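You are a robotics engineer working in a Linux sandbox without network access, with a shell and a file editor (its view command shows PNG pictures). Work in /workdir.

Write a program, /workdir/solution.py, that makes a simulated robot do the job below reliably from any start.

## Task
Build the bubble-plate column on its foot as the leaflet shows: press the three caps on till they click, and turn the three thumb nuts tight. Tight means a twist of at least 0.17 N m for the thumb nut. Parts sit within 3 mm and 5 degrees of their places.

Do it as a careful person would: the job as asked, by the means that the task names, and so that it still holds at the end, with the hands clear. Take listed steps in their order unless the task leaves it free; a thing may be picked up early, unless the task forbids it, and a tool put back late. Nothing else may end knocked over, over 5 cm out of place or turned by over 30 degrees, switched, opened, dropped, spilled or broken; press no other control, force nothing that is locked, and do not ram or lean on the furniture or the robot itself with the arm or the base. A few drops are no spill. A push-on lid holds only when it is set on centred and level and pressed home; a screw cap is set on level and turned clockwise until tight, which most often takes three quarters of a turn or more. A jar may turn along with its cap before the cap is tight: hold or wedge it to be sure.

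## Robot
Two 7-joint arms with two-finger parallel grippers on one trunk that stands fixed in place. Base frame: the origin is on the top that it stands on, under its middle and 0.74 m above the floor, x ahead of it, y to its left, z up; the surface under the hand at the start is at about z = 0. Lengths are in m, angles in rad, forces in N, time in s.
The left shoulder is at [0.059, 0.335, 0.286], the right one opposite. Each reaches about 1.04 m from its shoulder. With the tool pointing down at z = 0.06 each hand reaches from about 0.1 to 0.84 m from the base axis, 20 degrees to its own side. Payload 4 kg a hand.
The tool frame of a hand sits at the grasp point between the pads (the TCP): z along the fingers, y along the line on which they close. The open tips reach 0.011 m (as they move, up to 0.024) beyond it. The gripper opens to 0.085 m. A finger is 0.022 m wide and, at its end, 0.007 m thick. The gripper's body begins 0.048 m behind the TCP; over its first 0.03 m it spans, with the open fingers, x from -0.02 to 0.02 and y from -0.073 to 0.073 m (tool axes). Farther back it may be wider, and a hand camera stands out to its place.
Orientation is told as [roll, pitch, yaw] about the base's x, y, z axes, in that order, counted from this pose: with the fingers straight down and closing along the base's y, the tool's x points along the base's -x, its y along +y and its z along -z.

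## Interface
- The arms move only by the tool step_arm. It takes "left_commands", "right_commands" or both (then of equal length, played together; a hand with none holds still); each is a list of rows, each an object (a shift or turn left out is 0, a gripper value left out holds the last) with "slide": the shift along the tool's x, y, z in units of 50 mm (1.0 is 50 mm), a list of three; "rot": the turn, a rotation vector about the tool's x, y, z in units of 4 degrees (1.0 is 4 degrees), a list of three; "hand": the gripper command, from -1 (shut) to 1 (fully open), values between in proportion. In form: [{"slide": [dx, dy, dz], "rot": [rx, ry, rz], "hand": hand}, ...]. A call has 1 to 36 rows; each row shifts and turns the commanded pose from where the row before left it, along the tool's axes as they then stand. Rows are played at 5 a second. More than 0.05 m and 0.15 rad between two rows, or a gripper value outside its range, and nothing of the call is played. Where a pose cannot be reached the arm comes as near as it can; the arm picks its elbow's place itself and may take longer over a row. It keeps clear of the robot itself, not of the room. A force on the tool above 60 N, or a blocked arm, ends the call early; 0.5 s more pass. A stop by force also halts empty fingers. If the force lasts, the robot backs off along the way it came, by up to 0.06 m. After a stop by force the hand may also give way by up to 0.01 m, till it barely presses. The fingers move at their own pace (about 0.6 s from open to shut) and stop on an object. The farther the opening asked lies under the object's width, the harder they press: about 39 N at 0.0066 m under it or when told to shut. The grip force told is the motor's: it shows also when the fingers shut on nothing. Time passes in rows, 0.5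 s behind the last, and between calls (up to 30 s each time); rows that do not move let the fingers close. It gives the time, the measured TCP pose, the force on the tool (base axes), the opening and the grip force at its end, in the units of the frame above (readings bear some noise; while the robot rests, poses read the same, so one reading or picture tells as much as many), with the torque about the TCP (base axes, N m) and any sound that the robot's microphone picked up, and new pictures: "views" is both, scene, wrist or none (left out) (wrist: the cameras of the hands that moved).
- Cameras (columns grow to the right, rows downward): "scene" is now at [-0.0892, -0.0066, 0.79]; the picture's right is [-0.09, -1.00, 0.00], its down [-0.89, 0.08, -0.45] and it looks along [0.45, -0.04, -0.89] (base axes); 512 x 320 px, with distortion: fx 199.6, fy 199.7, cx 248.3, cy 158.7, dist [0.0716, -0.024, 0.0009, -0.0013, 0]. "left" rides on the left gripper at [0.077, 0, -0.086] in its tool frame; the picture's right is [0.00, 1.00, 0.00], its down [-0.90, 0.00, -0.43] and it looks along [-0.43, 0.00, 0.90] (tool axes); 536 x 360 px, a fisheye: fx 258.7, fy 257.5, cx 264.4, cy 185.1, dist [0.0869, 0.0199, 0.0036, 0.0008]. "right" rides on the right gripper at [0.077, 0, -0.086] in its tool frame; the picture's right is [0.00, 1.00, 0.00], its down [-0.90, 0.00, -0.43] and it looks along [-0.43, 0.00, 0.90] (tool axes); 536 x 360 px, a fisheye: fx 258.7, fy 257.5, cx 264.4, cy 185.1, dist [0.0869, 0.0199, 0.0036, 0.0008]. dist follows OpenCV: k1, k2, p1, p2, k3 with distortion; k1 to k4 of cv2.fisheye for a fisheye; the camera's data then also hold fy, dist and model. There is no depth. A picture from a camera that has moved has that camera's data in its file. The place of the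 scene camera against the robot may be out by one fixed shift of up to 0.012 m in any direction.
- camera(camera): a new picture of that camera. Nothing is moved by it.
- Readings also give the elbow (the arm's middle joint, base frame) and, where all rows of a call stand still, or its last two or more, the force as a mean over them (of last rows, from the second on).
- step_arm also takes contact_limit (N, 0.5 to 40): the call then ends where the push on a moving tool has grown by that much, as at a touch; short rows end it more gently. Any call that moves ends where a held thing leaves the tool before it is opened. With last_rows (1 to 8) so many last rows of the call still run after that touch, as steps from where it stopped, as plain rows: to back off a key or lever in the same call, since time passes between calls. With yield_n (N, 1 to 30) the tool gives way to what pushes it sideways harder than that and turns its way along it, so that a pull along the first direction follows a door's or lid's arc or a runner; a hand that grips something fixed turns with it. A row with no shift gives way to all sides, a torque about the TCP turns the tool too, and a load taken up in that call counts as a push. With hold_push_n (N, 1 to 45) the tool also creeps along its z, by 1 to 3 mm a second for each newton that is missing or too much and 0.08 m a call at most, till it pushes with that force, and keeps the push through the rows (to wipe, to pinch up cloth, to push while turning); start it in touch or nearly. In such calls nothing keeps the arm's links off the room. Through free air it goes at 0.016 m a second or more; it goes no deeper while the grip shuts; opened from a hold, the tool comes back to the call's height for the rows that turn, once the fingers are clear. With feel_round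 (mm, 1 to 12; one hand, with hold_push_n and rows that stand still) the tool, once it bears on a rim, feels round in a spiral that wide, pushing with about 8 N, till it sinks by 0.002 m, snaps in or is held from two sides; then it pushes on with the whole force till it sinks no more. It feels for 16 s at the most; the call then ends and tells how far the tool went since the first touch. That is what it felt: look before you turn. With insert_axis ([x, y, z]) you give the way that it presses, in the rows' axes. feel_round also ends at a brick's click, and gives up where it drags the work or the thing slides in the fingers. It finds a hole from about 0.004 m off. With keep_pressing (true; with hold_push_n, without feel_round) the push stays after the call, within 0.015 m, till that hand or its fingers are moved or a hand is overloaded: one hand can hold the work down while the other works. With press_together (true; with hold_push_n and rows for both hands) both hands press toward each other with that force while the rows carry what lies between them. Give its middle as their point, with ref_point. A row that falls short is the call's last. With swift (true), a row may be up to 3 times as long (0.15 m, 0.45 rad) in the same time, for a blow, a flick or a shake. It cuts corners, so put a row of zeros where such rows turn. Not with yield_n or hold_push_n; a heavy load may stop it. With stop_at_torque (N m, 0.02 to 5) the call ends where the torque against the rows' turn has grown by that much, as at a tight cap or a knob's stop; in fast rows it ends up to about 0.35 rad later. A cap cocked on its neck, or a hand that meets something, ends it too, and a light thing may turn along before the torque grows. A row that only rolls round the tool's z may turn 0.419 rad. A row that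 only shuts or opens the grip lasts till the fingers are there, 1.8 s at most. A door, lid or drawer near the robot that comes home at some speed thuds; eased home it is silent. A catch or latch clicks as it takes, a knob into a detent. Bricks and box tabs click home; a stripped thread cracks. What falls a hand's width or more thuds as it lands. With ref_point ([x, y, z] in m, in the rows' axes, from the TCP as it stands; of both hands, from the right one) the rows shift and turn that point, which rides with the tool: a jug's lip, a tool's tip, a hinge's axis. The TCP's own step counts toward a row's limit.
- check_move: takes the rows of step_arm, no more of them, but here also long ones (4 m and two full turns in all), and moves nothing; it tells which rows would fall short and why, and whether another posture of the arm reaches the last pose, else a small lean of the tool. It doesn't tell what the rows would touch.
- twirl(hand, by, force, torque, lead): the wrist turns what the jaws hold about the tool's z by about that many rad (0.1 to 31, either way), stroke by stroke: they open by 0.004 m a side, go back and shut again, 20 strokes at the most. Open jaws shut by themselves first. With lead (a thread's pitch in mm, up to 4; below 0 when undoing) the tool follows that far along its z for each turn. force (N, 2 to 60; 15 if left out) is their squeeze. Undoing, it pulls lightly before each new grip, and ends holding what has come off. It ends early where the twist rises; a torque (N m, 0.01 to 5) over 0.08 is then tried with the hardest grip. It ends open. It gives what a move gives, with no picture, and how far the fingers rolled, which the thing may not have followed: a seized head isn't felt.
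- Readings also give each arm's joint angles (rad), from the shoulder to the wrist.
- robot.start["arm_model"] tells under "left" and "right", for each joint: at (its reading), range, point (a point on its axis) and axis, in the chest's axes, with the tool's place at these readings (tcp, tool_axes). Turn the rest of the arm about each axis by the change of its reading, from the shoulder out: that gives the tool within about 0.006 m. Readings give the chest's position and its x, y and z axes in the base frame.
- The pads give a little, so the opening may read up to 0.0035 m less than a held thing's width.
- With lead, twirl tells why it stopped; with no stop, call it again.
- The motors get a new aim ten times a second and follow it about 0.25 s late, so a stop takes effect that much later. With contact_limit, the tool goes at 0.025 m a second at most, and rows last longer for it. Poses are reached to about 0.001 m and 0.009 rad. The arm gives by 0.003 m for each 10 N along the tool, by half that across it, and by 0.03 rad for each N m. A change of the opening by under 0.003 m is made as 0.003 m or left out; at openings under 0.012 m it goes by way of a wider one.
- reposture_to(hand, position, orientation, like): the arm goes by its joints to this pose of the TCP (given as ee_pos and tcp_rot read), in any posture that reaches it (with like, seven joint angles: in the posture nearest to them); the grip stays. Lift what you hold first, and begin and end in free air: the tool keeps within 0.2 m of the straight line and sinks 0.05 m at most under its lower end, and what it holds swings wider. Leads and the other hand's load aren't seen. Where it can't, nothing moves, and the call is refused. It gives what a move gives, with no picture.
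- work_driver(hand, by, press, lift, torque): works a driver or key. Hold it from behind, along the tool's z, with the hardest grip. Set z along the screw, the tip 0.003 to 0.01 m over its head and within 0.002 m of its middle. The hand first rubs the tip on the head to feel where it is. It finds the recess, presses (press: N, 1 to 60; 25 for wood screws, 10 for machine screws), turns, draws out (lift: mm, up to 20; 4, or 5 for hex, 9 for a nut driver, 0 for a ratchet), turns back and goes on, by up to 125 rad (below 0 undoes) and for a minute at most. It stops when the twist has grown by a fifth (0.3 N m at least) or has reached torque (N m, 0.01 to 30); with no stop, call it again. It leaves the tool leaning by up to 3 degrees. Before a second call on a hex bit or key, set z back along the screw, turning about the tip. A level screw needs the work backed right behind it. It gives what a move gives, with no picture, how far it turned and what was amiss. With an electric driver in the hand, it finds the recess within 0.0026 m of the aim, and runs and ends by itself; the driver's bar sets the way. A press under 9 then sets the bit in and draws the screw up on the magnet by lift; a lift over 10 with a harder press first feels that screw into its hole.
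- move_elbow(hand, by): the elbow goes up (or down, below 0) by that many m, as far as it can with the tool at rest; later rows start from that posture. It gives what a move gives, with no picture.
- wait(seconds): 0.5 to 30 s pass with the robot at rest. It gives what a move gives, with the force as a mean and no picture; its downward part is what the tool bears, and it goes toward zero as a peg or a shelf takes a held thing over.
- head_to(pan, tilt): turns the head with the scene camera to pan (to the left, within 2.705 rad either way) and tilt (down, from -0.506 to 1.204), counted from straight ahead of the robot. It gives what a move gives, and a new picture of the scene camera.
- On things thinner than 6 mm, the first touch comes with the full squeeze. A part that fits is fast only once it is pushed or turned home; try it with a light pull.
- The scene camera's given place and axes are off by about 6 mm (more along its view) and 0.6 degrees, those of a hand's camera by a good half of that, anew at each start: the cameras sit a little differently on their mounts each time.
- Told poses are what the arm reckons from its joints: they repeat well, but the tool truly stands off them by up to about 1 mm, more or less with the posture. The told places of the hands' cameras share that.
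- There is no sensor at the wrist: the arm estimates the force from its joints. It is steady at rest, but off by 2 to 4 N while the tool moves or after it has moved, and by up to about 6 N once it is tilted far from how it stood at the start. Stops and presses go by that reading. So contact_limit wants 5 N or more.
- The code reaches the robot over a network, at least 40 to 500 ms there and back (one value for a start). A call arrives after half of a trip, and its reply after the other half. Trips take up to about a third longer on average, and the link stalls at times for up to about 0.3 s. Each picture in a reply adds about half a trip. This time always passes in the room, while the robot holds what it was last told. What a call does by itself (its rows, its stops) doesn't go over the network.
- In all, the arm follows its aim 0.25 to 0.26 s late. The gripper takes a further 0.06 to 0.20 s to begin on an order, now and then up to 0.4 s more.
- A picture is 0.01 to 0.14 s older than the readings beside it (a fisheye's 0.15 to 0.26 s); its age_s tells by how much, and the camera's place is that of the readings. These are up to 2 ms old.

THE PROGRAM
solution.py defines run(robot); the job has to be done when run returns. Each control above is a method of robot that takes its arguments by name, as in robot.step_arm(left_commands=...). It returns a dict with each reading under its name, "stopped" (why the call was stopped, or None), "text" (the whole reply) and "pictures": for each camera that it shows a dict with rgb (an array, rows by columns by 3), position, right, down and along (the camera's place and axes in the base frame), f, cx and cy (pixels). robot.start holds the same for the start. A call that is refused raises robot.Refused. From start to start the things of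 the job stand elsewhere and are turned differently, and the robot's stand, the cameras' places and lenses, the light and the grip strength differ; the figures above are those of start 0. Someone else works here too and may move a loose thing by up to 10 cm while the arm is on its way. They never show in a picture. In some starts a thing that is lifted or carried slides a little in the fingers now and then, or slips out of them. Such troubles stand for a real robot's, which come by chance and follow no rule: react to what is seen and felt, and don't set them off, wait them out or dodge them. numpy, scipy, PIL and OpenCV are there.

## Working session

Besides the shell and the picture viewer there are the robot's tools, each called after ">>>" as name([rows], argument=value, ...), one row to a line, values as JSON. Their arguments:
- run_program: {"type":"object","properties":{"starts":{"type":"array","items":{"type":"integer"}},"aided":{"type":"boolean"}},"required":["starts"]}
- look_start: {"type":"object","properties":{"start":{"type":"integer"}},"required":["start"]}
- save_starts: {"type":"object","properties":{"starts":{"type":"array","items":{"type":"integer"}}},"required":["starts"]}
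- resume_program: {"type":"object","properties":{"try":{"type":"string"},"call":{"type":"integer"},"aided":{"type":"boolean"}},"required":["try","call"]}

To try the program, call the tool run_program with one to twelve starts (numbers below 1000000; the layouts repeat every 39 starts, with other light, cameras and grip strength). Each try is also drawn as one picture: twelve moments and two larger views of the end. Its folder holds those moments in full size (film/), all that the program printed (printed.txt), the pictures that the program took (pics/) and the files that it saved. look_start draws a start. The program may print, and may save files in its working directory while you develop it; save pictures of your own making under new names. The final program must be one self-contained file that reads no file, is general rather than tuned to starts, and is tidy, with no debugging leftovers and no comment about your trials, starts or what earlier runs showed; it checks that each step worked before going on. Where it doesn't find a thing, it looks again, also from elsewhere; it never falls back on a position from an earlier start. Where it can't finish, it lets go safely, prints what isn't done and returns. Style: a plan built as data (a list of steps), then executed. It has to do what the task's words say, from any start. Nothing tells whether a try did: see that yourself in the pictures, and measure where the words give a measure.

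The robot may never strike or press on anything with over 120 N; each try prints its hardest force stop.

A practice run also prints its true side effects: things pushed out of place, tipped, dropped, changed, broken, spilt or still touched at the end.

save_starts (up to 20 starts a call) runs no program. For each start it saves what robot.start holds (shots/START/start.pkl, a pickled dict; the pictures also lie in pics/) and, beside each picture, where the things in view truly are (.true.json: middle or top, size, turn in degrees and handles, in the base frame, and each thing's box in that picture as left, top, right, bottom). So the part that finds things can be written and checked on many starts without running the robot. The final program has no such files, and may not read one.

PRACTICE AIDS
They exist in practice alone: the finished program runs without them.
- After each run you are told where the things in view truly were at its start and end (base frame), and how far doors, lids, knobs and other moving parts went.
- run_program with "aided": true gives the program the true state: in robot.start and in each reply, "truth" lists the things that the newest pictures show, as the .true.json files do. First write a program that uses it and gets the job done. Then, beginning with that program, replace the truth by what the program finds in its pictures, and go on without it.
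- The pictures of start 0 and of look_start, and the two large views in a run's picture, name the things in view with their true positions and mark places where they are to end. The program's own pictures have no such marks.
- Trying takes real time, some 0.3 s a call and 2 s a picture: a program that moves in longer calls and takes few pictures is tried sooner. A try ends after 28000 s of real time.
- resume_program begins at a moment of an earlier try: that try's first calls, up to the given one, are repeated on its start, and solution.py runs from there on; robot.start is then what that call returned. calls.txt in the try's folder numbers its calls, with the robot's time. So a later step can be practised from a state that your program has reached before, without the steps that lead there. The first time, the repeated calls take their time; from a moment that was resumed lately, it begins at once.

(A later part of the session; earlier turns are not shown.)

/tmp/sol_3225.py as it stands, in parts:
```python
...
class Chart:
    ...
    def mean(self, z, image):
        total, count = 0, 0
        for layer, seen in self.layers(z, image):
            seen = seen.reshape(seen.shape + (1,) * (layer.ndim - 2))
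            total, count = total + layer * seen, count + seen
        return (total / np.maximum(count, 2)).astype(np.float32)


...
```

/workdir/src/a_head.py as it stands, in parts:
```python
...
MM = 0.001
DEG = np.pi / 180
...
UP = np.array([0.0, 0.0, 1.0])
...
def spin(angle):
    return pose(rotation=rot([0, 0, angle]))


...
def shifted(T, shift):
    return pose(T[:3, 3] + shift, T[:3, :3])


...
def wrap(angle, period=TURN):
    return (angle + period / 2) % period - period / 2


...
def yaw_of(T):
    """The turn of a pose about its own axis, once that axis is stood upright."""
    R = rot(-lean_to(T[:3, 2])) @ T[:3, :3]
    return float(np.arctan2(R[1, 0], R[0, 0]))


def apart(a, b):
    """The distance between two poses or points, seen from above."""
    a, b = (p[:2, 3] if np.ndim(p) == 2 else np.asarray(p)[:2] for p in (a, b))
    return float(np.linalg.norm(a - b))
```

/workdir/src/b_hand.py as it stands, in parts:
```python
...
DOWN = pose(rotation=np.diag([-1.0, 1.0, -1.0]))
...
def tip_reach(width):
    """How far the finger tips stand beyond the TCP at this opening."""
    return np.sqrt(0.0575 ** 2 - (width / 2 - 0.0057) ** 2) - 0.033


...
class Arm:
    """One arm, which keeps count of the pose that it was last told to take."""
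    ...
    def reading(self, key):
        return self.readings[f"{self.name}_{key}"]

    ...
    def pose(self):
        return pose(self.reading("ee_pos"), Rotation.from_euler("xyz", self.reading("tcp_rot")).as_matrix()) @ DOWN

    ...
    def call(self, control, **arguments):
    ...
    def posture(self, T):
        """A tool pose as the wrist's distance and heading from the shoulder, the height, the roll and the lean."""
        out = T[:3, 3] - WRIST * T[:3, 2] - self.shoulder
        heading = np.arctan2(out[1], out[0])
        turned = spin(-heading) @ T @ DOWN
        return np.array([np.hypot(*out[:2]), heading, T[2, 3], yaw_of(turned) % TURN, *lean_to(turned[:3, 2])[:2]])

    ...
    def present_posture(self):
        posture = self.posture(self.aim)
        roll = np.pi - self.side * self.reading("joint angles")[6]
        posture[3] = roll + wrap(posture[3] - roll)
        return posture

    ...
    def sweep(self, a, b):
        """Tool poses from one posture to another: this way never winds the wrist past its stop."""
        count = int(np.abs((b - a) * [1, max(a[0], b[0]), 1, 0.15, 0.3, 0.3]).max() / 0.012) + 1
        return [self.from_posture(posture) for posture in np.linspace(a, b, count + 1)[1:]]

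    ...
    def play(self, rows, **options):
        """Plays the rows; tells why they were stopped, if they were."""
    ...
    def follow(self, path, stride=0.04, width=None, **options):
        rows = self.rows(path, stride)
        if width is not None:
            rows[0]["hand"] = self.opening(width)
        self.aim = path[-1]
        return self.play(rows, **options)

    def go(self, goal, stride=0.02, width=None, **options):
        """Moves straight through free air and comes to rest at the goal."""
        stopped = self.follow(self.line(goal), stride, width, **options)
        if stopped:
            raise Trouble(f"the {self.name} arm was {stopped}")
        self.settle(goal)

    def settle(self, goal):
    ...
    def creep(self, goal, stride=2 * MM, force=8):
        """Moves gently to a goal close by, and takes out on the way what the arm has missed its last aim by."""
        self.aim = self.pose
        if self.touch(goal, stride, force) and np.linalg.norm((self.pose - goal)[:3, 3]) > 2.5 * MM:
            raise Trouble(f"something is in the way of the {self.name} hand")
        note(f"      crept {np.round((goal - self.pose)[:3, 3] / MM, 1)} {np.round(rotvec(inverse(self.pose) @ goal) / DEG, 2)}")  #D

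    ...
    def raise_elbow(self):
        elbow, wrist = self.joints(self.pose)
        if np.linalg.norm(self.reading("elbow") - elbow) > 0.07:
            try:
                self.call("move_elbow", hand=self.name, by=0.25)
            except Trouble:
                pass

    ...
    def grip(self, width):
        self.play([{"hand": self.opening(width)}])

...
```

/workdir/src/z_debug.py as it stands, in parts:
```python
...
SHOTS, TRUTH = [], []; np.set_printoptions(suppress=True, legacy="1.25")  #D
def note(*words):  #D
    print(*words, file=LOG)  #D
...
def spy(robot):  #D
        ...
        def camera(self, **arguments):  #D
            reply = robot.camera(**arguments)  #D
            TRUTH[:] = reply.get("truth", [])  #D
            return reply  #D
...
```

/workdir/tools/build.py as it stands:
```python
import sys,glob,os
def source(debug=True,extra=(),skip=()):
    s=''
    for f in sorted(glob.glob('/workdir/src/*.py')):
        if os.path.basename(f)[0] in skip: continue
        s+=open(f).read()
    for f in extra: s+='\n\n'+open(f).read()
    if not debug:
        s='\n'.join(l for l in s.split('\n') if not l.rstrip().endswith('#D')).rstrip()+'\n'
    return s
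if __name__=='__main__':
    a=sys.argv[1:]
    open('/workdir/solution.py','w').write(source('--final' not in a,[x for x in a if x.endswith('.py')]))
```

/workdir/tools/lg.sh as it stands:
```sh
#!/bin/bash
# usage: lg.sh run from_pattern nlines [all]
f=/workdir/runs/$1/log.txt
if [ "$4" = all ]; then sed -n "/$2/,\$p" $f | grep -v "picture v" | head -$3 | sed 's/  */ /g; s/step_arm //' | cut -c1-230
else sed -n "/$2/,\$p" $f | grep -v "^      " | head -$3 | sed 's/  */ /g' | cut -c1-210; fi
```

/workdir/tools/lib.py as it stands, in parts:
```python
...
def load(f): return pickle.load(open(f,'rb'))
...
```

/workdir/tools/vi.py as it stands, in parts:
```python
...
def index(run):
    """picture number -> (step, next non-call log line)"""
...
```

View /workdir/runs/029_start9/film.png

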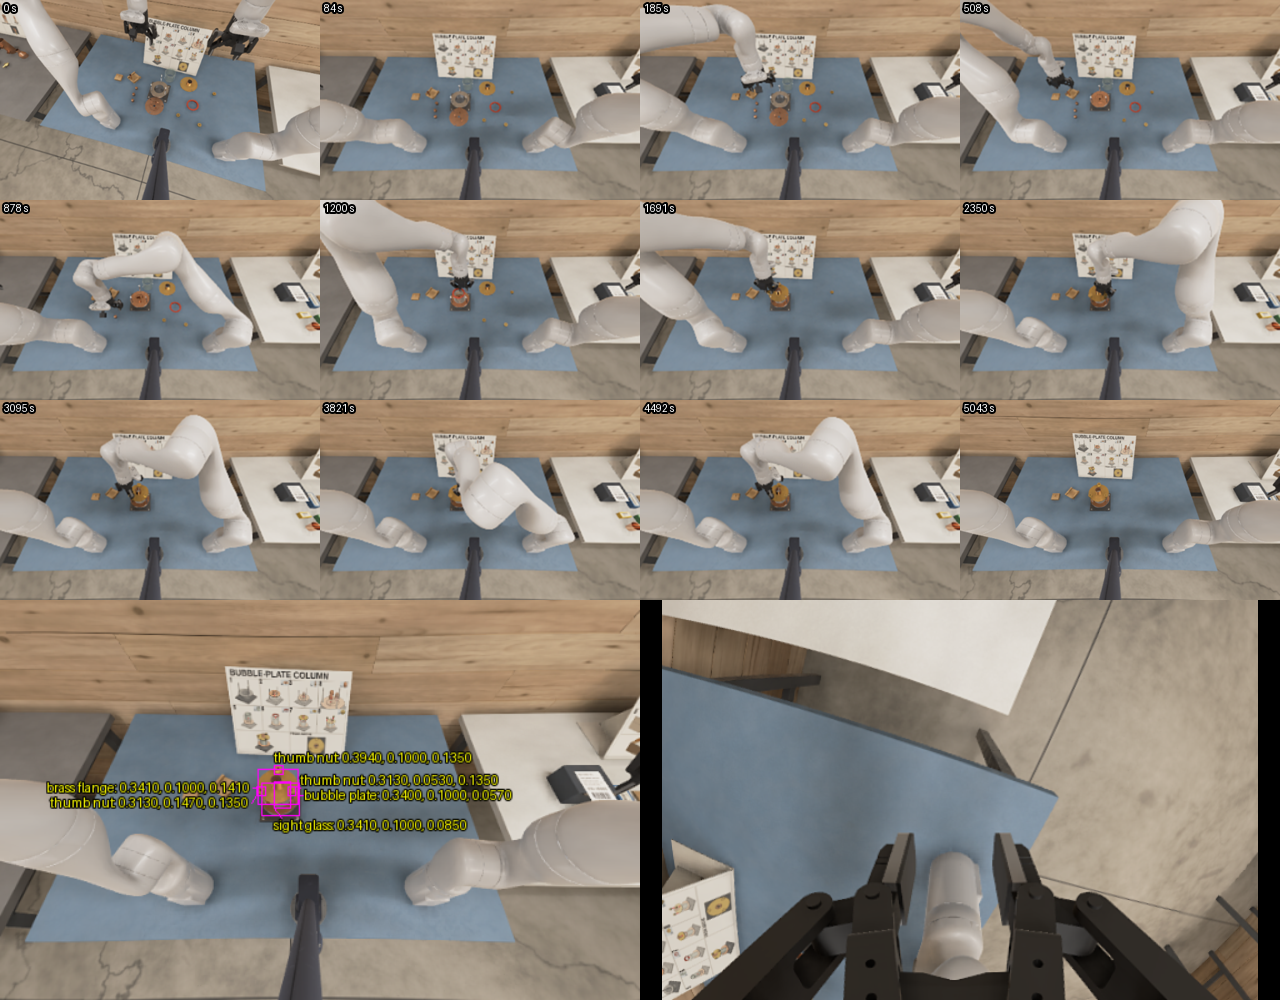

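```bash
cd /workdir && grep -n "twirl" runs/029_start9/log.txt | sed 's/  */ /g; s/F \[.*\] w/w/; s/q \[.*\]//; s/the twist at the wrist rose to the torque asked for/TWIST/; s/lead=1.0//' | sed -n '7,36p' | cut -c1-190; grep -n "twirl" runs/029_start9/calls.txt | sed -n '1,22p' | tr '\n' ';'; grep -h "grasp_force\|grip" runs/029_start9/printed.txt | head -3; tools/lg.sh 029_start9 "STEP set nut 3" 200 | grep -v "^ track\|^ ->\|^ blob" | head -40 | cut -c1-170
```

```text
1057: [2350] twirl hand=right by=13.54365241302605  p [312.9 53.8 156.1] yaw 150.4 tilt 1.4 w 0.037  {'fingers rolled': 13.544, 'strokes': 6}
1073: [2423] twirl hand=right by=8.013502180953049  p [312.7 53.7 157.2] yaw 87.3 tilt 0.5 w 0.037  {'fingers rolled': 8.011, 'strokes': 4}
1092: [2482] twirl hand=right by=2.6  torque=0.25 p [393.4 101. 158.2] yaw 116.0 tilt 0.0 w 0.0373  {'fingers rolled': 2.601, 'strokes': 3}
1102: [2530] twirl hand=right by=2.6  torque=0.25 p [312.7 146.6 157.8] yaw 120.5 tilt 0.3 w 0.0373  {'fingers rolled': 2.601, 'strokes': 5}
1112: [2558] twirl hand=right by=2.6  torque=0.25 p [312.5 53.6 157.1] yaw 37.2 tilt 0.2 w 0.0373  {'fingers rolled': 2.601, 'strokes': 2}
1124: [2596] twirl hand=right by=2.6  torque=0.25 p [393.8 99.9 158. ] yaw 115.9 tilt 0.3 w 0.0373  {'fingers rolled': 2.601, 'strokes': 3}
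1134: [2624] twirl hand=right by=2.6  torque=0.25 p [312.3 147.1 156.8] yaw 150.9 tilt 0.1 w 0.036  TWIST {'fingers rolled': 0.035, 'strokes': 2}
1144: [2650] twirl hand=right by=2.6  torque=0.25 p [312.3 54.1 157.6] yaw 36.9 tilt 0.1 w 0.0373  {'fingers rolled': 2.601, 'strokes': 2}
1156: [2688] twirl hand=right by=2.6  torque=0.25 p [394.2 99.8 158.3] yaw 116.5 tilt 0.3 w 0.0373  {'fingers rolled': 2.601, 'strokes': 3}
1166: [2726] twirl hand=right by=2.6  torque=0.25 p [312.6 147.3 157.5] yaw 103.7 tilt 0.3 w 0.0363  {'fingers rolled': 2.601, 'strokes': 3}
1176: [2763] twirl hand=right by=2.6  torque=0.25 p [312.2 53.5 157.3] yaw 29.8 tilt 0.3 w 0.0373  {'fingers rolled': 2.601, 'strokes': 3}
1189: [2819] twirl hand=right by=2.6  torque=0.25 p [393.8 100.5 157.2] yaw 105.6 tilt 0.2 w 0.0373  {'fingers rolled': 2.601, 'strokes': 5}
1199: [2858] twirl hand=right by=2.6  torque=0.25 p [312.6 146.9 155.7] yaw 103.8 tilt 0.1 w 0.0363  {'fingers rolled': 2.601, 'strokes': 3}
1209: [2889] twirl hand=right by=2.6  torque=0.25 p [312.1 54. 156.8] yaw 153.2 tilt 0.2 w 0.0373  TWIST {'fingers rolled': 0.384, 'strokes': 2}
1220: [2938] twirl hand=right by=2.6  torque=0.25 p [393.4 101. 156.9] yaw 111.9 tilt 0.2 w 0.036  {'fingers rolled': 2.601, 'strokes': 5}
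1230: [2988] twirl hand=right by=2.6  torque=0.25 p [312.1 147.5 156.1] yaw 119.8 tilt 0.4 w 0.036  {'fingers rolled': 2.601, 'strokes': 5}
1240: [3019] twirl hand=right by=2.6  torque=0.25 p [313.7 53.3 156.8] yaw 152.5 tilt 0.3 w 0.0373  TWIST {'fingers rolled': 0.384, 'strokes': 2}
1251: [3046] twirl hand=right by=2.6  torque=0.25 p [392.9 101.5 156.5] yaw 135.7 tilt 0.1 w 0.037  TWIST {'fingers rolled': 0.035, 'strokes': 2}
1261: [3095] twirl hand=right by=2.6  torque=0.25 p [312.3 147.8 156. ] yaw 120.2 tilt 0.3 w 0.036  {'fingers rolled': 2.601, 'strokes': 5}
1271: [3122] twirl hand=right by=2.6  torque=0.25 p [312.9 53.9 156.7] yaw 31.2 tilt 0.3 w 0.037  {'fingers rolled': 2.601, 'strokes': 2}
1284: [3158] twirl hand=right by=2.6  torque=0.25 p [393.3 100.9 156.5] yaw 104.6 tilt 0.2 w 0.037  TWIST {'fingers rolled': 0.524, 'strokes': 2}
1295: [3210] twirl hand=right by=2.6  torque=0.25 p [312.7 147.1 157.3] yaw 118.9 tilt 0.2 w 0.036  {'fingers rolled': 2.601, 'strokes': 5}
1305: [3248] twirl hand=right by=2.6  torque=0.25 p [312.6 53.5 156.8] yaw 23.7 tilt 0.3 w 0.0363  {'fingers rolled': 2.601, 'strokes': 3}
1318: [3306] twirl hand=right by=2.6  torque=0.25 p [393.4 100.3 155.9] yaw 101.8 tilt 0.3 w 0.036  {'fingers rolled': 2.601, 'strokes': 5}
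1328: [3364] twirl hand=right by=2.6  torque=0.25 p [312.5 146.7 156.7] yaw 116.8 tilt 0.2 w 0.036  {'fingers rolled': 2.601, 'strokes': 6}
1338: [3392] twirl hand=right by=2.6  torque=0.25 p [312.9 53.8 156. ] yaw 31.5 tilt 0.1 w 0.036  {'fingers rolled': 2.601, 'strokes': 2}
1351: [3426] twirl hand=right by=2.6  torque=0.25 p [393.2 101.2 156.9] yaw 132.0 tilt 0.2 w 0.0373  TWIST {'fingers rolled': 0.192, 'strokes': 2}
1361: [3453] twirl hand=right by=2.6  torque=0.25 p [313.7 146.6 156.9] yaw 148.5 tilt 0.3 w 0.036  TWIST {'fingers rolled': 0.035, 'strokes': 2}
1371: [3497] twirl hand=right by=2.6  torque=0.25 p [312.6 54.7 156.6] yaw 91.1 tilt 0.0 w 0.036  {'fingers rolled': 2.601, 'strokes': 4}
1382: [3558] twirl hand=right by=2.6  torque=0.25 p [393.1 101.2 156.4] yaw 99.6 tilt 0.1 w 0.0373  {'fingers rolled': 2.601, 'strokes': 6}
859:859 1521.4 s twirl;860:860 1588.1 s twirl;946:946 1801.7 s twirl;947:947 1870.1 s twirl;972:972 1961.1 s twirl;1132:1132 2281.7 s twirl;1133:1133 2350.3 s twirl;1153:1153 2422.8 s twirl;1175:1175 2481.5 s twirl;1187:1187 2530.0 s twirl;1199:1199 2558.2 s twirl;1212:1212 2596.1 s twirl;1224:1224 2623.9 s twirl;1236:1236 2649.8 s twirl;1249:1249 2687.6 s twirl;1261:1261 2725.5 s twirl;1273:1273 2763.0 s twirl;1287:1287 2818.8 s twirl;1299:1299 2857.6 s twirl;1311:1311 2889.2 s twirl;1323:1323 2938.4 s twirl;1335:1335 2988.4 s twirl;STEP set nut 3 on its rod
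 again nut [ 417.8 -271. -0.2] yaw -0.0 tilt 0.1 0.8
 grasp nut ('right', 0.16, 0.0398, '[ 0. 0. 29.7] yaw -148.0 tilt 0.0')
 held [ 0.2 -0.2 -29.2] yaw -0.2 tilt 0.3 0.87 planned [ 0. 0. -29.7] yaw 0.0 tilt 0.0 free [ 0.1 -0. -29.3] yaw -0.2 tilt 0.9
TROUBLE the right arm was stopped in row 8 (right hand): the held thing left the tool; the commanded pose is now the measured one
STEP set nut 3 on its rod
 found nut [ 417.5 -271.2 -0.5] yaw 0.0 tilt 0.0 0.82
 again nut [ 417.2 -271.3 -0. ] yaw 0.0 tilt 0.1 0.76
 grasp nut ('right', 0.16, 0.0398, '[ 0. 0. 29.7] yaw -144.0 tilt 0.0')
 held [ -0.2 0. -30. ] yaw -0.3 tilt 0.5 0.93 planned [ 0. 0. -29.7] yaw 0.0 tilt 0.0 free [ 0.1 0.1 -30.4] yaw -0.3 tilt 0.6
TROUBLE the right arm was stopped in row 5 (right hand): the held thing left the tool; the commanded pose is now the measured one
STEP set nut 3 on its rod
 found nut [ 417.6 -270.6 -0.5] yaw -0.0 tilt 0.0 0.83
 again nut [ 417.4 -270.9 0. ] yaw -0.0 tilt 0.1 0.75
 grasp nut ('right', 0.16, 0.0398, '[ 0. 0. 29.7] yaw -144.0 tilt 0.0')
 held [ 0.3 0. -29.2] yaw -0.0 tilt 0.2 0.92 planned [ 0. 0. -29.7] yaw 0.0 tilt 0.0 free [ 0.1 0. -29.2] yaw -0.0 tilt 0.5
 load [-0.4 0. 0.5] [ 0.1 0.3 -0. ] 0.94 0.85 TRUE-EST [ 0.5 -0.3 -0.3] yaw -27.0 tilt 0
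 load [-0.2 0. 0.3] [ 0.1 0.5 -0. ] 0.94 0.85 TRUE-EST [ 0.2 -0.1 0.2] yaw -26.0 tilt 0
 lower [-0.2 -0. 0.8]
 examined nut [0.2 0.4 0.9] yaw -0.0 tilt 2.7 0.63 TRUE-EST [ 0.8 -1. -0.9] yaw -26.0 tilt 0
STEP run nut 3 down
 examined nut [ 0.2 0.6 -3.3] yaw -0.0 tilt 3.0 0.57 TRUE-EST [ 0.8 -1.1 -0.7] yaw 121.0 tilt 0
 examined nut [-0.3 0.5 -5. ] yaw 0.0 tilt 2.2 0.61 TRUE-EST [ 1. -1.1 -0. ] yaw 26.0 tilt 0
STEP turn the three nuts tight
 round [(2.601, False), (2.601, False), (2.601, False)]
 round [(2.601, False), (0.035, True), (2.601, False)]
 round [(2.601, False), (2.601, False), (2.601, False)]
 round [(2.601, False), (2.601, False), (0.384, True)]
 round [(2.601, False), (2.601, False), (0.384, True)]
 round [(0.035, True), (2.601, False), (2.601, False)]
 round [(0.524, True), (2.601, False), (2.601, False)]
 round [(2.601, False), (2.601, False), (2.601, False)]
 round [(0.192, True), (0.035, True), (2.601, False)]
 round [(2.601, False), (2.601, False), (2.601, False)]
 round [(2.601, False), (2.601, False), (1.972, True)]
 round [(0.209, True), (0.035, True), (1.99, True)]
TROUBLE the nuts do not get tight
STEP turn the three nuts tight
 round [(0.192, True), (0.035, True), (1.012, True)]
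 round [(2.601, False), (1.518, True), (0.035, True)]
```

```bash
cd /workdir && sed -n '1160,1176p' runs/029_start9/calls.txt | tr '\n' ';'; sed -n 1085,1092p runs/029_start9/log.txt | sed 's/  */ /g' | cut -c1-200; cat > /tmp/body.py <<'E'
def run(robot):
    robot=spy(robot)
    arm=Arm(robot,'right',dict(robot.start))
    P=[(0.394,0.1),(0.313,0.1468),(0.313,0.0532)]
    def nuts():
        robot.camera(camera='right')
        return [next(((t['yaw'],t['foot_top_z'][0]) for t in TRUTH if 'nut' in t['name'] and apart(t['centre'],p)<0.01),None) for p in P]
    def tw(i,**k):
        arm.aim=arm.pose; arm.go(shifted(arm.aim,0.05*UP),0.01)
        T=pose([P[i][0]-0.0004,P[i][1]+0.0004,0.1275+0.0055+tip_reach(0.024)])@spin(-125*DEG)@DOWN
        for leg in [arm.sweep(arm.present_posture(),arm.posture(shifted(T,0.05*UP)))]: arm.follow(leg,0.04,0.04)
        arm.raise_elbow(); arm.settle(shifted(T,0.05*UP)); a=nuts()
        arm.creep(shifted(T,0.014*UP),4*MM); arm.creep(T)
        r=arm.call('twirl',hand='right',lead=1.0,**k); b=nuts()
        print(i,k,'rolled',round(r['fingers rolled']/DEG),r['strokes'],'STOP' if r['stopped'] else '-', 'nut turned',a[i] and b[i] and round(wrap(a[i][0]-b[i][0],360)),b[i])
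    for rnd,k in enumerate([dict(torque=0.17)]*4+[dict(torque=0.2)]*2+[dict(torque=0.22,force=60)]*2+[dict(torque=0.25)]*1+[dict(torque=0.3,force=60)]*1+[dict(torque=0.2)]*1):
        for i in range(3): tw(i,by=2.6,**k)
E
python3 tools/build.py /tmp/body.py
```

```text
1160 2432.6 s wait;1161 2432.7 s camera;1162 2438.3 s step_arm;1163 2439.3 s wait;1164 2439.4 s camera;1165 2445.0 s step_arm;1166 2446.1 s wait;1167 2446.1 s camera;1168 2455.1 s step_arm;1169 2457.3 s step_arm;1170 2458.4 s wait;1171 2460.1 s step_arm;1172 2461.2 s wait;1173 2463.4 s step_arm;1174 2464.5 s wait;1175 2481.5 s twirl;1176 2483.1 s step_arm;STEP turn the three nuts tight
 [2455] step_arm r=36 p [383.5 90.4 194.8] yaw -179.6 tilt 0.2 F [-0.5, -0.9, 0.9] w 0.0396 q [ 1.1 0.6 0.3 1.4 -0.2 1.2 -0.8] 
 [2457] step_arm r=8 p [393.9 100.4 194.6] yaw 144.0 tilt 0.2 F [-1.3, -0.9, 1.2] w 0.0396 q [ 1.1 0.7 0.4 1.3 -0.3 1.2 -1.3] 
 [2460] step_arm r=6 contact_limit=8 p [392.8 100.7 171.8] yaw 143.7 tilt 0.3 F [1.0, 0.9, 2.8] w 0.0396 q [ 1.1 0.7 0.4 1.4 -0.3 1.2 -1.3] 
 crept [0.3 0.5 0.2] [ 0. -0.23 -0.3 ]
 [2463] step_arm r=8 contact_limit=8 p [394. 100.9 158.5] yaw 144.2 tilt 0.2 F [0.3, 0.0, 3.0] w 0.0396 q [ 1.1 0.7 0.4 1.4 -0.3 1.1 -1.3] 
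 crept [-0.7 -0. -0.2] [ 0.11 -0.17 0.16]
 [2482] twirl hand=right by=2.6 lead=1.0 torque=0.25 p [393.4 101. 158.2] yaw 116.0 tilt 0.0 F [0.1, -0.6, 2.0] w 0.0373 q [ 1.2 0.7 0.5 1.4 -0.3 1.1 -1.8] {'fingers rolled': 2.601, 'strokes': 3}
```

>>> resume_program(try="029_start9", call=1174, aided=true)

```text
start 9: the program ran to its end; ended at 3393 s after 363 calls; force stops 0; side effects: none; picture: runs/030_start9/film.png
truly, at the start (base frame, m): bubble plate middle [0.227, 0.104, 0.014], turned -167.0 degrees; overflow pipe middle [0.394, 0.326, 0.03], turned 113.0 degrees; sight glass middle [0.477, 0.053, 0.035], turned 83.0 degrees; red gasket middle [0.299, -0.142, 0.005], turned -94.0 degrees; brass flange middle [0.46, -0.094, 0.018], turned 0.0 degrees; bubble cap middle [0.227, 0.257, 0.011], turned 119.0 degrees; bubble cap middle [0.272, 0.265, 0.011], turned -38.0 degrees; bubble cap middle [0.325, 0.263, 0.011], turned 127.0 degrees; thumb nut middle [0.174, -0.199, 0.008], turned -129.0 degrees; thumb nut middle [0.202, -0.061, 0.008], turned 12.0 degrees; thumb nut middle [0.418, -0.272, 0.008], turned -101.0 degrees; plate rest middle [0.41, 0.309, 0.009], turned -118.0 degrees; leaflet middle [0.651, 0.072, 0.133], turned -93.0 degrees; peg block middle [0.38, 0.42, 0.015], turned -90.0 degrees
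truly, at the end (base frame, m): bubble plate middle [0.34, 0.1, 0.057], turned -90.0 degrees; overflow pipe middle [0.34, 0.101, 0.057], turned 103.0 degrees; sight glass middle [0.341, 0.1, 0.085], turned 42.0 degrees; red gasket middle [0.341, 0.101, 0.118], turned 51.0 degrees; brass flange middle [0.341, 0.1, 0.141], turned 30.0 degrees; bubble cap middle [0.35, 0.083, 0.062], turned 115.0 degrees; bubble cap middle [0.32, 0.1, 0.062], turned -58.0 degrees; bubble cap middle [0.35, 0.118, 0.062], turned -39.0 degrees; thumb nut middle [0.313, 0.147, 0.135], turned -24.0 degrees; thumb nut middle [0.394, 0.1, 0.135], turned 77.0 degrees; thumb nut middle [0.313, 0.053, 0.135], turned -58.0 degrees; plate rest middle [0.41, 0.309, 0.009], turned -118.0 degrees; leaflet middle [0.651, 0.072, 0.133], turned -93.0 degrees; peg block middle [0.38, 0.42, 0.015], turned -90.0 degrees
ned 150 (97.0, 0.128)
1 {'by': 2.6, 'torque': 0.17} rolled 69 3 STOP nut turned 67 (-22.0, 0.127)
2 {'by': 2.6, 'torque': 0.17} rolled 61 2 STOP nut turned 58 (-32.0, 0.127)
0 {'by': 2.6, 'torque': 0.17} rolled 149 2 - nut turned 149 (-52.0, 0.128)
1 {'by': 2.6, 'torque': 0.17} rolled 17 2 STOP nut turned 0 (-22.0, 0.127)
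2 {'by': 2.6, 'torque': 0.17} rolled 1 2 STOP nut turned 8 (-40.0, 0.127)
0 {'by': 2.6, 'torque': 0.17} rolled 149 2 - nut turned 149 (159.0, 0.128)
1 {'by': 2.6, 'torque': 0.17} rolled 21 2 STOP nut turned 0 (-22.0, 0.127)
2 {'by': 2.6, 'torque': 0.17} rolled 2 2 STOP nut turned 3 (-43.0, 0.127)
0 {'by': 2.6, 'torque': 0.17} rolled 70 3 STOP nut turned 75 (84.0, 0.127)
1 {'by': 2.6, 'torque': 0.17} rolled 16 2 STOP nut turned 0 (-22.0, 0.127)
2 {'by': 2.6, 'torque': 0.17} rolled 11 2 STOP nut turned 4 (-47.0, 0.127)
0 {'by': 2.6, 'torque': 0.2} rolled 2 2 STOP nut turned 3 (81.0, 0.127)
1 {'by': 2.6, 'torque': 0.2} rolled 149 2 - nut turned 0 (-22.0, 0.127)
2 {'by': 2.6, 'torque': 0.2} rolled 21 2 STOP nut turned 6 (-53.0, 0.127)
0 {'by': 2.6, 'torque': 0.2} rolled 2 2 STOP nut turned 0 (81.0, 0.127)
1 {'by': 2.6, 'torque': 0.2} rolled 17 2 STOP nut turned 1 (-23.0, 0.127)
2 {'by': 2.6, 'torque': 0.2} rolled 21 2 STOP nut turned 1 (-54.0, 0.127)
0 {'by': 2.6, 'torque': 0.22, 'force': 60} rolled 2 2 STOP nut turned 0 (81.0, 0.127)
1 {'by': 2.6, 'torque': 0.22, 'force': 60} rolled 149 2 - nut turned 1 (-23.0, 0.127)
2 {'by': 2.6, 'torque': 0.22, 'force': 60} rolled 21 2 STOP nut turned 1 (-54.0, 0.127)
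0 {'by': 2.6, 'torque': 0.22, 'force': 60} rolled 58 4 STOP nut turned 2 (79.0, 0.127)
1 {'by': 2.6, 'torque': 0.22, 'force': 60} rolled 17 2 STOP nut turned 0 (-23.0, 0.127)
2 {'by': 2.6, 'torque': 0.22, 'force': 60} rolled 21 2 STOP nut turned 0 (-54.0, 0.127)
0 {'by': 2.6, 'torque': 0.25} rolled 58 4 STOP nut turned 1 (78.0, 0.127)
1 {'by': 2.6, 'torque': 0.25} rolled 45 2 STOP nut turned 0 (-23.0, 0.127)
2 {'by': 2.6, 'torque': 0.25} rolled 149 5 - nut turned 2 (-56.0, 0.127)
0 {'by': 2.6, 'torque': 0.3, 'force': 60} rolled 149 3 - nut turned 1 (77.0, 0.127)
1 {'by': 2.6, 'torque': 0.3, 'force': 60} rolled 149 3 - nut turned 0 (-23.0, 0.127)
2 {'by': 2.6, 'torque': 0.3, 'force': 60} rolled 149 2 - nut turned 1 (-57.0, 0.127)
0 {'by': 2.6, 'torque': 0.2} rolled 2 2 STOP nut turned 0 (77.0, 0.127)
1 {'by': 2.6, 'torque': 0.2} rolled 149 2 - nut turned 1 (-24.0, 0.127)
2 {'by': 2.6, 'torque': 0.2} rolled 149 2 - nut turned 1 (-58.0, 0.127)
```

```bash
cd /workdir && cat > /tmp/body.py <<'E'
def run(robot):
    robot=spy(robot)
    arm=Arm(robot,'right',dict(robot.start))
    P=[(0.394,0.1),(0.313,0.1468),(0.313,0.0532)]
    def nuts():
        robot.camera(camera='right')
        return [next((t['yaw'] for t in TRUTH if 'nut' in t['name'] and apart(t['centre'],p)<0.01),None) for p in P]
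    def goto(i,tip=0.0055):
        arm.aim=arm.pose; arm.go(shifted(arm.aim,0.05*UP),0.01)
        T=pose([P[i][0]-0.0004,P[i][1]+0.0004,0.1275+tip+tip_reach(0.024)])@spin(-125*DEG)@DOWN
        arm.follow(arm.sweep(arm.present_posture(),arm.posture(shifted(T,0.05*UP))),0.04,0.04)
        arm.raise_elbow(); arm.settle(shifted(T,0.05*UP))
        arm.creep(shifted(T,0.014*UP),4*MM); arm.creep(T)
    def series(n,step=0.5):
        M=[]
        for k in range(n):
            arm.play([{'rot':[0,0,step]},{},{},{}]); M.append(arm.reading('moment')[2])
        return np.array(M)
    for rnd in range(5):
        for i in range(3):
            goto(i); arm.call('twirl',hand='right',lead=1.0,by=2.6,torque=0.25)
    for i,tip in ((0,0.0055),(1,0.0055),(2,0.002),(2,0.011)):
        goto(i,tip); a=nuts()
        f=series(16); arm.grip(0); g=arm.reading('grasp_force'); l=series(24)
        print(i,tip,'grip',g,arm.width,'free',f.mean().round(3),f.std().round(3),'loaded',l[4:].mean().round(3),l[4:].std().round(3),a[i],nuts()[i])
        note(f,l)
        arm.grip(0.04)
E
python3 tools/build.py /tmp/body.py
```

```text
(no output)
```

>>> resume_program(try="029_start9", call=1174, aided=true)

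```text
start 9: the program ran to its end; ended at 3219 s after 343 calls; force stops 0; side effects: none; picture: runs/031_start9/film.png
truly, at the start (base frame, m): bubble plate middle [0.227, 0.104, 0.014], turned -167.0 degrees; overflow pipe middle [0.394, 0.326, 0.03], turned 113.0 degrees; sight glass middle [0.477, 0.053, 0.035], turned 83.0 degrees; red gasket middle [0.299, -0.142, 0.005], turned -94.0 degrees; brass flange middle [0.46, -0.094, 0.018], turned 0.0 degrees; bubble cap middle [0.227, 0.257, 0.011], turned 119.0 degrees; bubble cap middle [0.272, 0.265, 0.011], turned -38.0 degrees; bubble cap middle [0.325, 0.263, 0.011], turned 127.0 degrees; thumb nut middle [0.174, -0.199, 0.008], turned -129.0 degrees; thumb nut middle [0.202, -0.061, 0.008], turned 12.0 degrees; thumb nut middle [0.418, -0.272, 0.008], turned -101.0 degrees; plate rest middle [0.41, 0.309, 0.009], turned -118.0 degrees; leaflet middle [0.651, 0.072, 0.133], turned -93.0 degrees; peg block middle [0.38, 0.42, 0.015], turned -90.0 degrees
truly, at the end (base frame, m): bubble plate middle [0.34, 0.1, 0.057], turned -90.0 degrees; sight glass middle [0.341, 0.1, 0.085], turned 42.0 degrees; brass flange middle [0.341, 0.1, 0.141], turned 30.0 degrees; thumb nut middle [0.313, 0.147, 0.135], turned -25.0 degrees; thumb nut middle [0.394, 0.1, 0.135], turned 77.0 degrees; thumb nut middle [0.313, 0.053, 0.135], turned -60.0 degrees; plate rest middle [0.41, 0.309, 0.009], turned -118.0 degrees; leaflet middle [0.651, 0.072, 0.133], turned -93.0 degrees; peg block middle [0.38, 0.42, 0.015], turned -90.0 degrees
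0 0.0055 grip 26.5 0.0244 free 0.004 0.074 loaded 0.068 0.102 81.0 77.0
1 0.0055 grip 26.1 0.0238 free 0.01 0.077 loaded 0.037 0.095 -25.0 -25.0
2 0.002 grip 25.6 0.0238 free 0.019 0.098 loaded 0.1 0.084 -56.0 -58.0
2 0.011 grip 26.0 0.0241 free 0.028 0.074 loaded 0.088 0.121 -58.0 -60.0
```

```bash
cd /workdir && python3 - <<'E'
s=open('/tmp/body.py').read()
s=s[:s.index("    for i,tip in")]+'''
    def probe(th,step,total=48):
        y0=yaw_of(arm.pose@DOWN)
        st=arm.play([{'rot':[0,0,step/4]}]*int(total/step),stop_at_torque=th)
        d=-wrap(yaw_of(arm.pose@DOWN)-y0)/DEG
        arm.grip(0.036); arm.aim=arm.pose
        arm.play([{'rot':[0,0,-d/16]}]*4)
        return f"{d:.0f}" if st else '-'
    for i in (0,1):
        goto(i); a=nuts()
        for step in (2,8):
            print('free',step,[(th,probe(th,step)) for th in (0.02,0.04,0.06,0.08,0.12)])
        for step in (2,8):
            out=[]
            for th in (0.12,0.16,0.2,0.24,0.28,0.32):
                r=[]
                for k in range(2):
                    arm.grip(0); r.append(probe(th,step))
                out.append(f"{th}:{'/'.join(r)}")
            print('held',step,*out,a[i],nuts()[i])
'''
open('/tmp/body.py','w').write(s)
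E
python3 tools/build.py /tmp/body.py; grep -h "hold_push_n=26" runs/029_*/log.txt | sed 's/  */ /g; s/q \[.*\]//; s/insert_axis=\[[^]]*\]//' | cut -c1-170
```

```text
 [729] step_arm r=8 hold_push_n=26  p [354.5 119.8 81.6] yaw -155.6 tilt 0.1 F [-4.3, -5.5, 24.8] w 0.0192  {'heard': 'snap'}
 [866] step_arm r=8 hold_push_n=26  p [317.5 97.6 82.4] yaw -144.2 tilt 1.1 F [-6.3, -4.5, 25.2] w 0.0192  {'heard': 'snap'}
 [996] step_arm r=8 hold_push_n=26  p [354.3 80.2 83.5] yaw 151.7 tilt 0.0 F [-6.9, -4.7, 25.8] w 0.0195  {'heard': 'snap'}
 [658] step_arm l=8 hold_push_n=26  p [470.6 -5.2 81.5] yaw 113.6 tilt 0.5 F [-5.0, 3.8, 24.7] w 0.0197  {'heard': 'snap'}
 [767] step_arm l=8 hold_push_n=26  p [448.8 33.1 80.4] yaw 125.5 tilt 0.9 F [-4.0, 3.7, 22.8] w 0.0197  {'heard': 'snap'}
 [893] step_arm l=8 hold_push_n=26  p [429.8 -0.2 81.1] yaw 178.2 tilt 0.4 F [-4.7, 4.1, 23.4] w 0.0197  {'heard': 'snap'}
 [524] step_arm l=8 hold_push_n=26  p [354.2 18.7 79.4] yaw -156.0 tilt 0.2 F [-3.5, 6.0, 26.5] w 0.0196  {'heard': 'snap'}
 [711] step_arm r=8 hold_push_n=26  p [316.7 -2.4 79.9] yaw -144.2 tilt 0.7 F [-4.0, -5.5, 25.0] w 0.0196  {'heard': 'snap'}
 [972] step_arm r=8 hold_push_n=26  p [354.8 -19.9 79.9] yaw 151.6 tilt 0.3 F [-5.3, -7.2, 27.0] w 0.0196  {'heard': 'snap'}
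 [724] step_arm r=8 hold_push_n=26  p [355.1 120.9 79.9] yaw -156.3 tilt 0.6 F [-2.9, -7.6, 25.9] w 0.0191  {'heard': 'snap'}
 [843] step_arm r=8 hold_push_n=26  p [317.4 99.4 79.8] yaw -144.7 tilt 0.7 F [-1.6, -6.3, 25.3] w 0.0191  {'heard': 'snap'}
 [956] step_arm r=8 hold_push_n=26  p [354.7 80.8 80. ] yaw 151.5 tilt 0.4 F [-4.4, -6.5, 25.6] w 0.0191  {'heard': 'snap'}
```

>>> resume_program(try="029_start9", call=1174, aided=true)

```text
start 9: the program ran to its end; ended at 3303 s after 409 calls; force stops 0; side effects: none; picture: runs/032_start9/film.png
truly, at the start (base frame, m): bubble plate middle [0.227, 0.104, 0.014], turned -167.0 degrees; overflow pipe middle [0.394, 0.326, 0.03], turned 113.0 degrees; sight glass middle [0.477, 0.053, 0.035], turned 83.0 degrees; red gasket middle [0.299, -0.142, 0.005], turned -94.0 degrees; brass flange middle [0.46, -0.094, 0.018], turned 0.0 degrees; bubble cap middle [0.227, 0.257, 0.011], turned 119.0 degrees; bubble cap middle [0.272, 0.265, 0.011], turned -38.0 degrees; bubble cap middle [0.325, 0.263, 0.011], turned 127.0 degrees; thumb nut middle [0.174, -0.199, 0.008], turned -129.0 degrees; thumb nut middle [0.202, -0.061, 0.008], turned 12.0 degrees; thumb nut middle [0.418, -0.272, 0.008], turned -101.0 degrees; plate rest middle [0.41, 0.309, 0.009], turned -118.0 degrees; leaflet middle [0.651, 0.072, 0.133], turned -93.0 degrees; peg block middle [0.38, 0.42, 0.015], turned -90.0 degrees
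truly, at the end (base frame, m): bubble plate middle [0.34, 0.1, 0.057], turned -90.0 degrees; sight glass middle [0.341, 0.1, 0.085], turned 42.0 degrees; brass flange middle [0.341, 0.1, 0.141], turned 30.0 degrees; thumb nut middle [0.313, 0.147, 0.135], turned -26.0 degrees; thumb nut middle [0.394, 0.1, 0.135], turned 79.0 degrees; thumb nut middle [0.313, 0.053, 0.135], turned -55.0 degrees; plate rest middle [0.41, 0.309, 0.009], turned -118.0 degrees; peg block middle [0.38, 0.42, 0.015], turned -90.0 degrees; leaflet middle [0.651, 0.072, 0.133], turned -93.0 degrees
free 2 [(0.02, '0'), (0.04, '9'), (0.06, '2'), (0.08, '-'), (0.12, '14')]
free 8 [(0.02, '1'), (0.04, '2'), (0.06, '3'), (0.08, '-'), (0.12, '19')]
held 2 0.12:4/5 0.16:5/- 0.2:11/6 0.24:14/13 0.28:11/11 0.32:11/11 79.0 77.0
held 8 0.12:11/2 0.16:9/7 0.2:10/7 0.24:43/11 0.28:-/41 0.32:11/- 79.0 79.0
free 2 [(0.02, '1'), (0.04, '27'), (0.06, '3'), (0.08, '-'), (0.12, '1')]
free 8 [(0.02, '1'), (0.04, '-'), (0.06, '22'), (0.08, '-'), (0.12, '-')]
held 2 0.12:22/0 0.16:-/24 0.2:1/0 0.24:-/2 0.28:1/- 0.32:-/27 -25.0 -26.0
held 8 0.12:0/1 0.16:27/1 0.2:2/22 0.24:-/- 0.28:23/- 0.32:-/- -25.0 -26.0
```

```bash
cd /workdir && grep -v "^      " runs/031_start9/log.txt | tr -d '\n' | sed 's/\]/]\n/g' | sed 's/  */ /g'; grep "step_arm r=4 " runs/031_start9/log.txt | sed -n '17,44p' | sed 's/.*yaw/yaw/; s/tilt.*w 0/w 0/; s/ q .*//' | tr '\n' ';'; python3 - <<'E'
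import pickle
d=pickle.load(open('/workdir/shots/9/start.pkl','rb'))
print([k for k in d]); print(d['text'][:1500] if 'text' in d else '')
E
```

```text
[ 0.14 0.03 0.05 -0.01 0.11 0.01 0.02 -0.03 0.03 -0.08 -0.05 -0.07 -0.06 -0.02 0.13 -0.13]
 [ 0.16 0.04 0.27 0.26 0.04 0.24 0.16 0.11 -0.04 0. 0.1 0.04 0.02 -0.16 -0.05 -0.11 0.14 0.1 0.06 0.11 0.23 0.19 0.1 0.08]
[ 0.03 0. 0.15 0.02 -0.12 0.1 0.06 -0.02 -0.04 -0.01 -0.09 0.08 0.07 0.01 0.06 -0.14]
 [-0.05 -0.02 -0.08 0. -0.09 0.01 -0.08 -0.01 0.1 0.16 0.16 0.12 0.09 0.17 0.09 0.19 0.01 0. 0.05 -0.07 -0.11 -0.12 0.05 0.02]
[-0.19 0.14 -0.05 0.03 -0.11 0.02 0.17 0.18 0.09 0. 0.06 -0.03 0.01 0.01 0.07 -0.09]
 [ 0.02 0.13 -0.03 0.04 0.15 0.09 0.07 0.19 0.16 0.1 0.12 0.21 0.25 0.27 0.04 0.05 0.06 0. 0. 0.13 0.06 -0.05 0. 0.11]
[ 0.16 0.13 -0.04 0.13 -0.01 -0.05 0.05 -0.03 -0.08 -0.03 0.07 0.06 0.06 0.09 0. -0.07]
 [ 0.04 0.06 0.08 0.17 0.1 0.09 -0.05 -0.09 -0.21 -0.02 0.2 0.2 0.2 0.25 0.23 0.17 0.03 0.08 0.03 0.19 0.23 0.01 0.12 0.01]
yaw -156.8 w 0.0403;yaw -159.0 w 0.0238;yaw -160.8 w 0.0238;yaw -162.9 w 0.0238;yaw -164.7 w 0.0241;yaw -166.7 w 0.0241;yaw -168.9 w 0.0241;yaw -170.7 w 0.0244;yaw -172.7 w 0.0244;yaw -175.0 w 0.0244;yaw -176.8 w 0.0244;yaw -178.9 w 0.0244;yaw 179.0 w 0.0244;yaw 176.9 w 0.0241;yaw 174.9 w 0.0241;yaw 173.1 w 0.0241;yaw 170.9 w 0.0238;yaw 169.0 w 0.0238;yaw 167.0 w 0.0238;yaw 165.1 w 0.0238;yaw 163.4 w 0.0241;yaw 161.2 w 0.0241;yaw 159.1 w 0.0241;yaw 157.3 w 0.0244;yaw 155.2 w 0.0244;yaw -126.7 w 0.0403;yaw -128.6 w 0.0403;yaw -130.8 w 0.0403;['stopped', 'text', 'time_s', 'left_ee_pos', 'left_tcp_rot', 'left_contact_force', 'left_moment', 'left_grip_width', 'left_grasp_force', 'left_joint angles', 'left_elbow', 'right_ee_pos', 'right_tcp_rot', 'right_contact_force', 'right_moment', 'right_grip_width',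 'right_grasp_force', 'right_joint angles', 'right_elbow', 'chest position', 'chest axes', 'head pan, tilt', 'pictures', 'arm_model']
time_s: 0.0
left_ee_pos: [0.407, 0.2135, 0.3487]
left_tcp_rot: [0.002, 0.0, 0.0]
left_contact_force: [0.0, 0.0, 0.0]
left_moment: [0.0, 0.0, 0.0]
left_grip_width: 0.0851
left_grasp_force: 0.0
left_joint angles: [-0.648, 0.471, -1.484, 1.555, 0.471, 1.546, 2.304]
left_elbow: [0.2009, 0.451, 0.6639]
right_ee_pos: [0.3455, -0.1473, 0.4082]
right_tcp_rot: [0.002, 0.0, 0.0]
right_contact_force: [0.0, 0.0, 0.0]
right_moment: [0.0, 0.0, 0.0]
right_grip_width: 0.0851
right_grasp_force: 0.0
right_joint angles: [0.138, 0.079, -0.469, 1.463, 0.035, 1.607, 2.538]
right_elbow: [0.0909, -0.3324, 0.706]
chest position: [0.0002, 0.0001, 0.2857]
chest axes: [[1.0, 0.0, 0.0], [0.0, 1.0, 0.0], [0.0, 0.0, 1.0]]
head pan, tilt: [0.258, 1.112]
```

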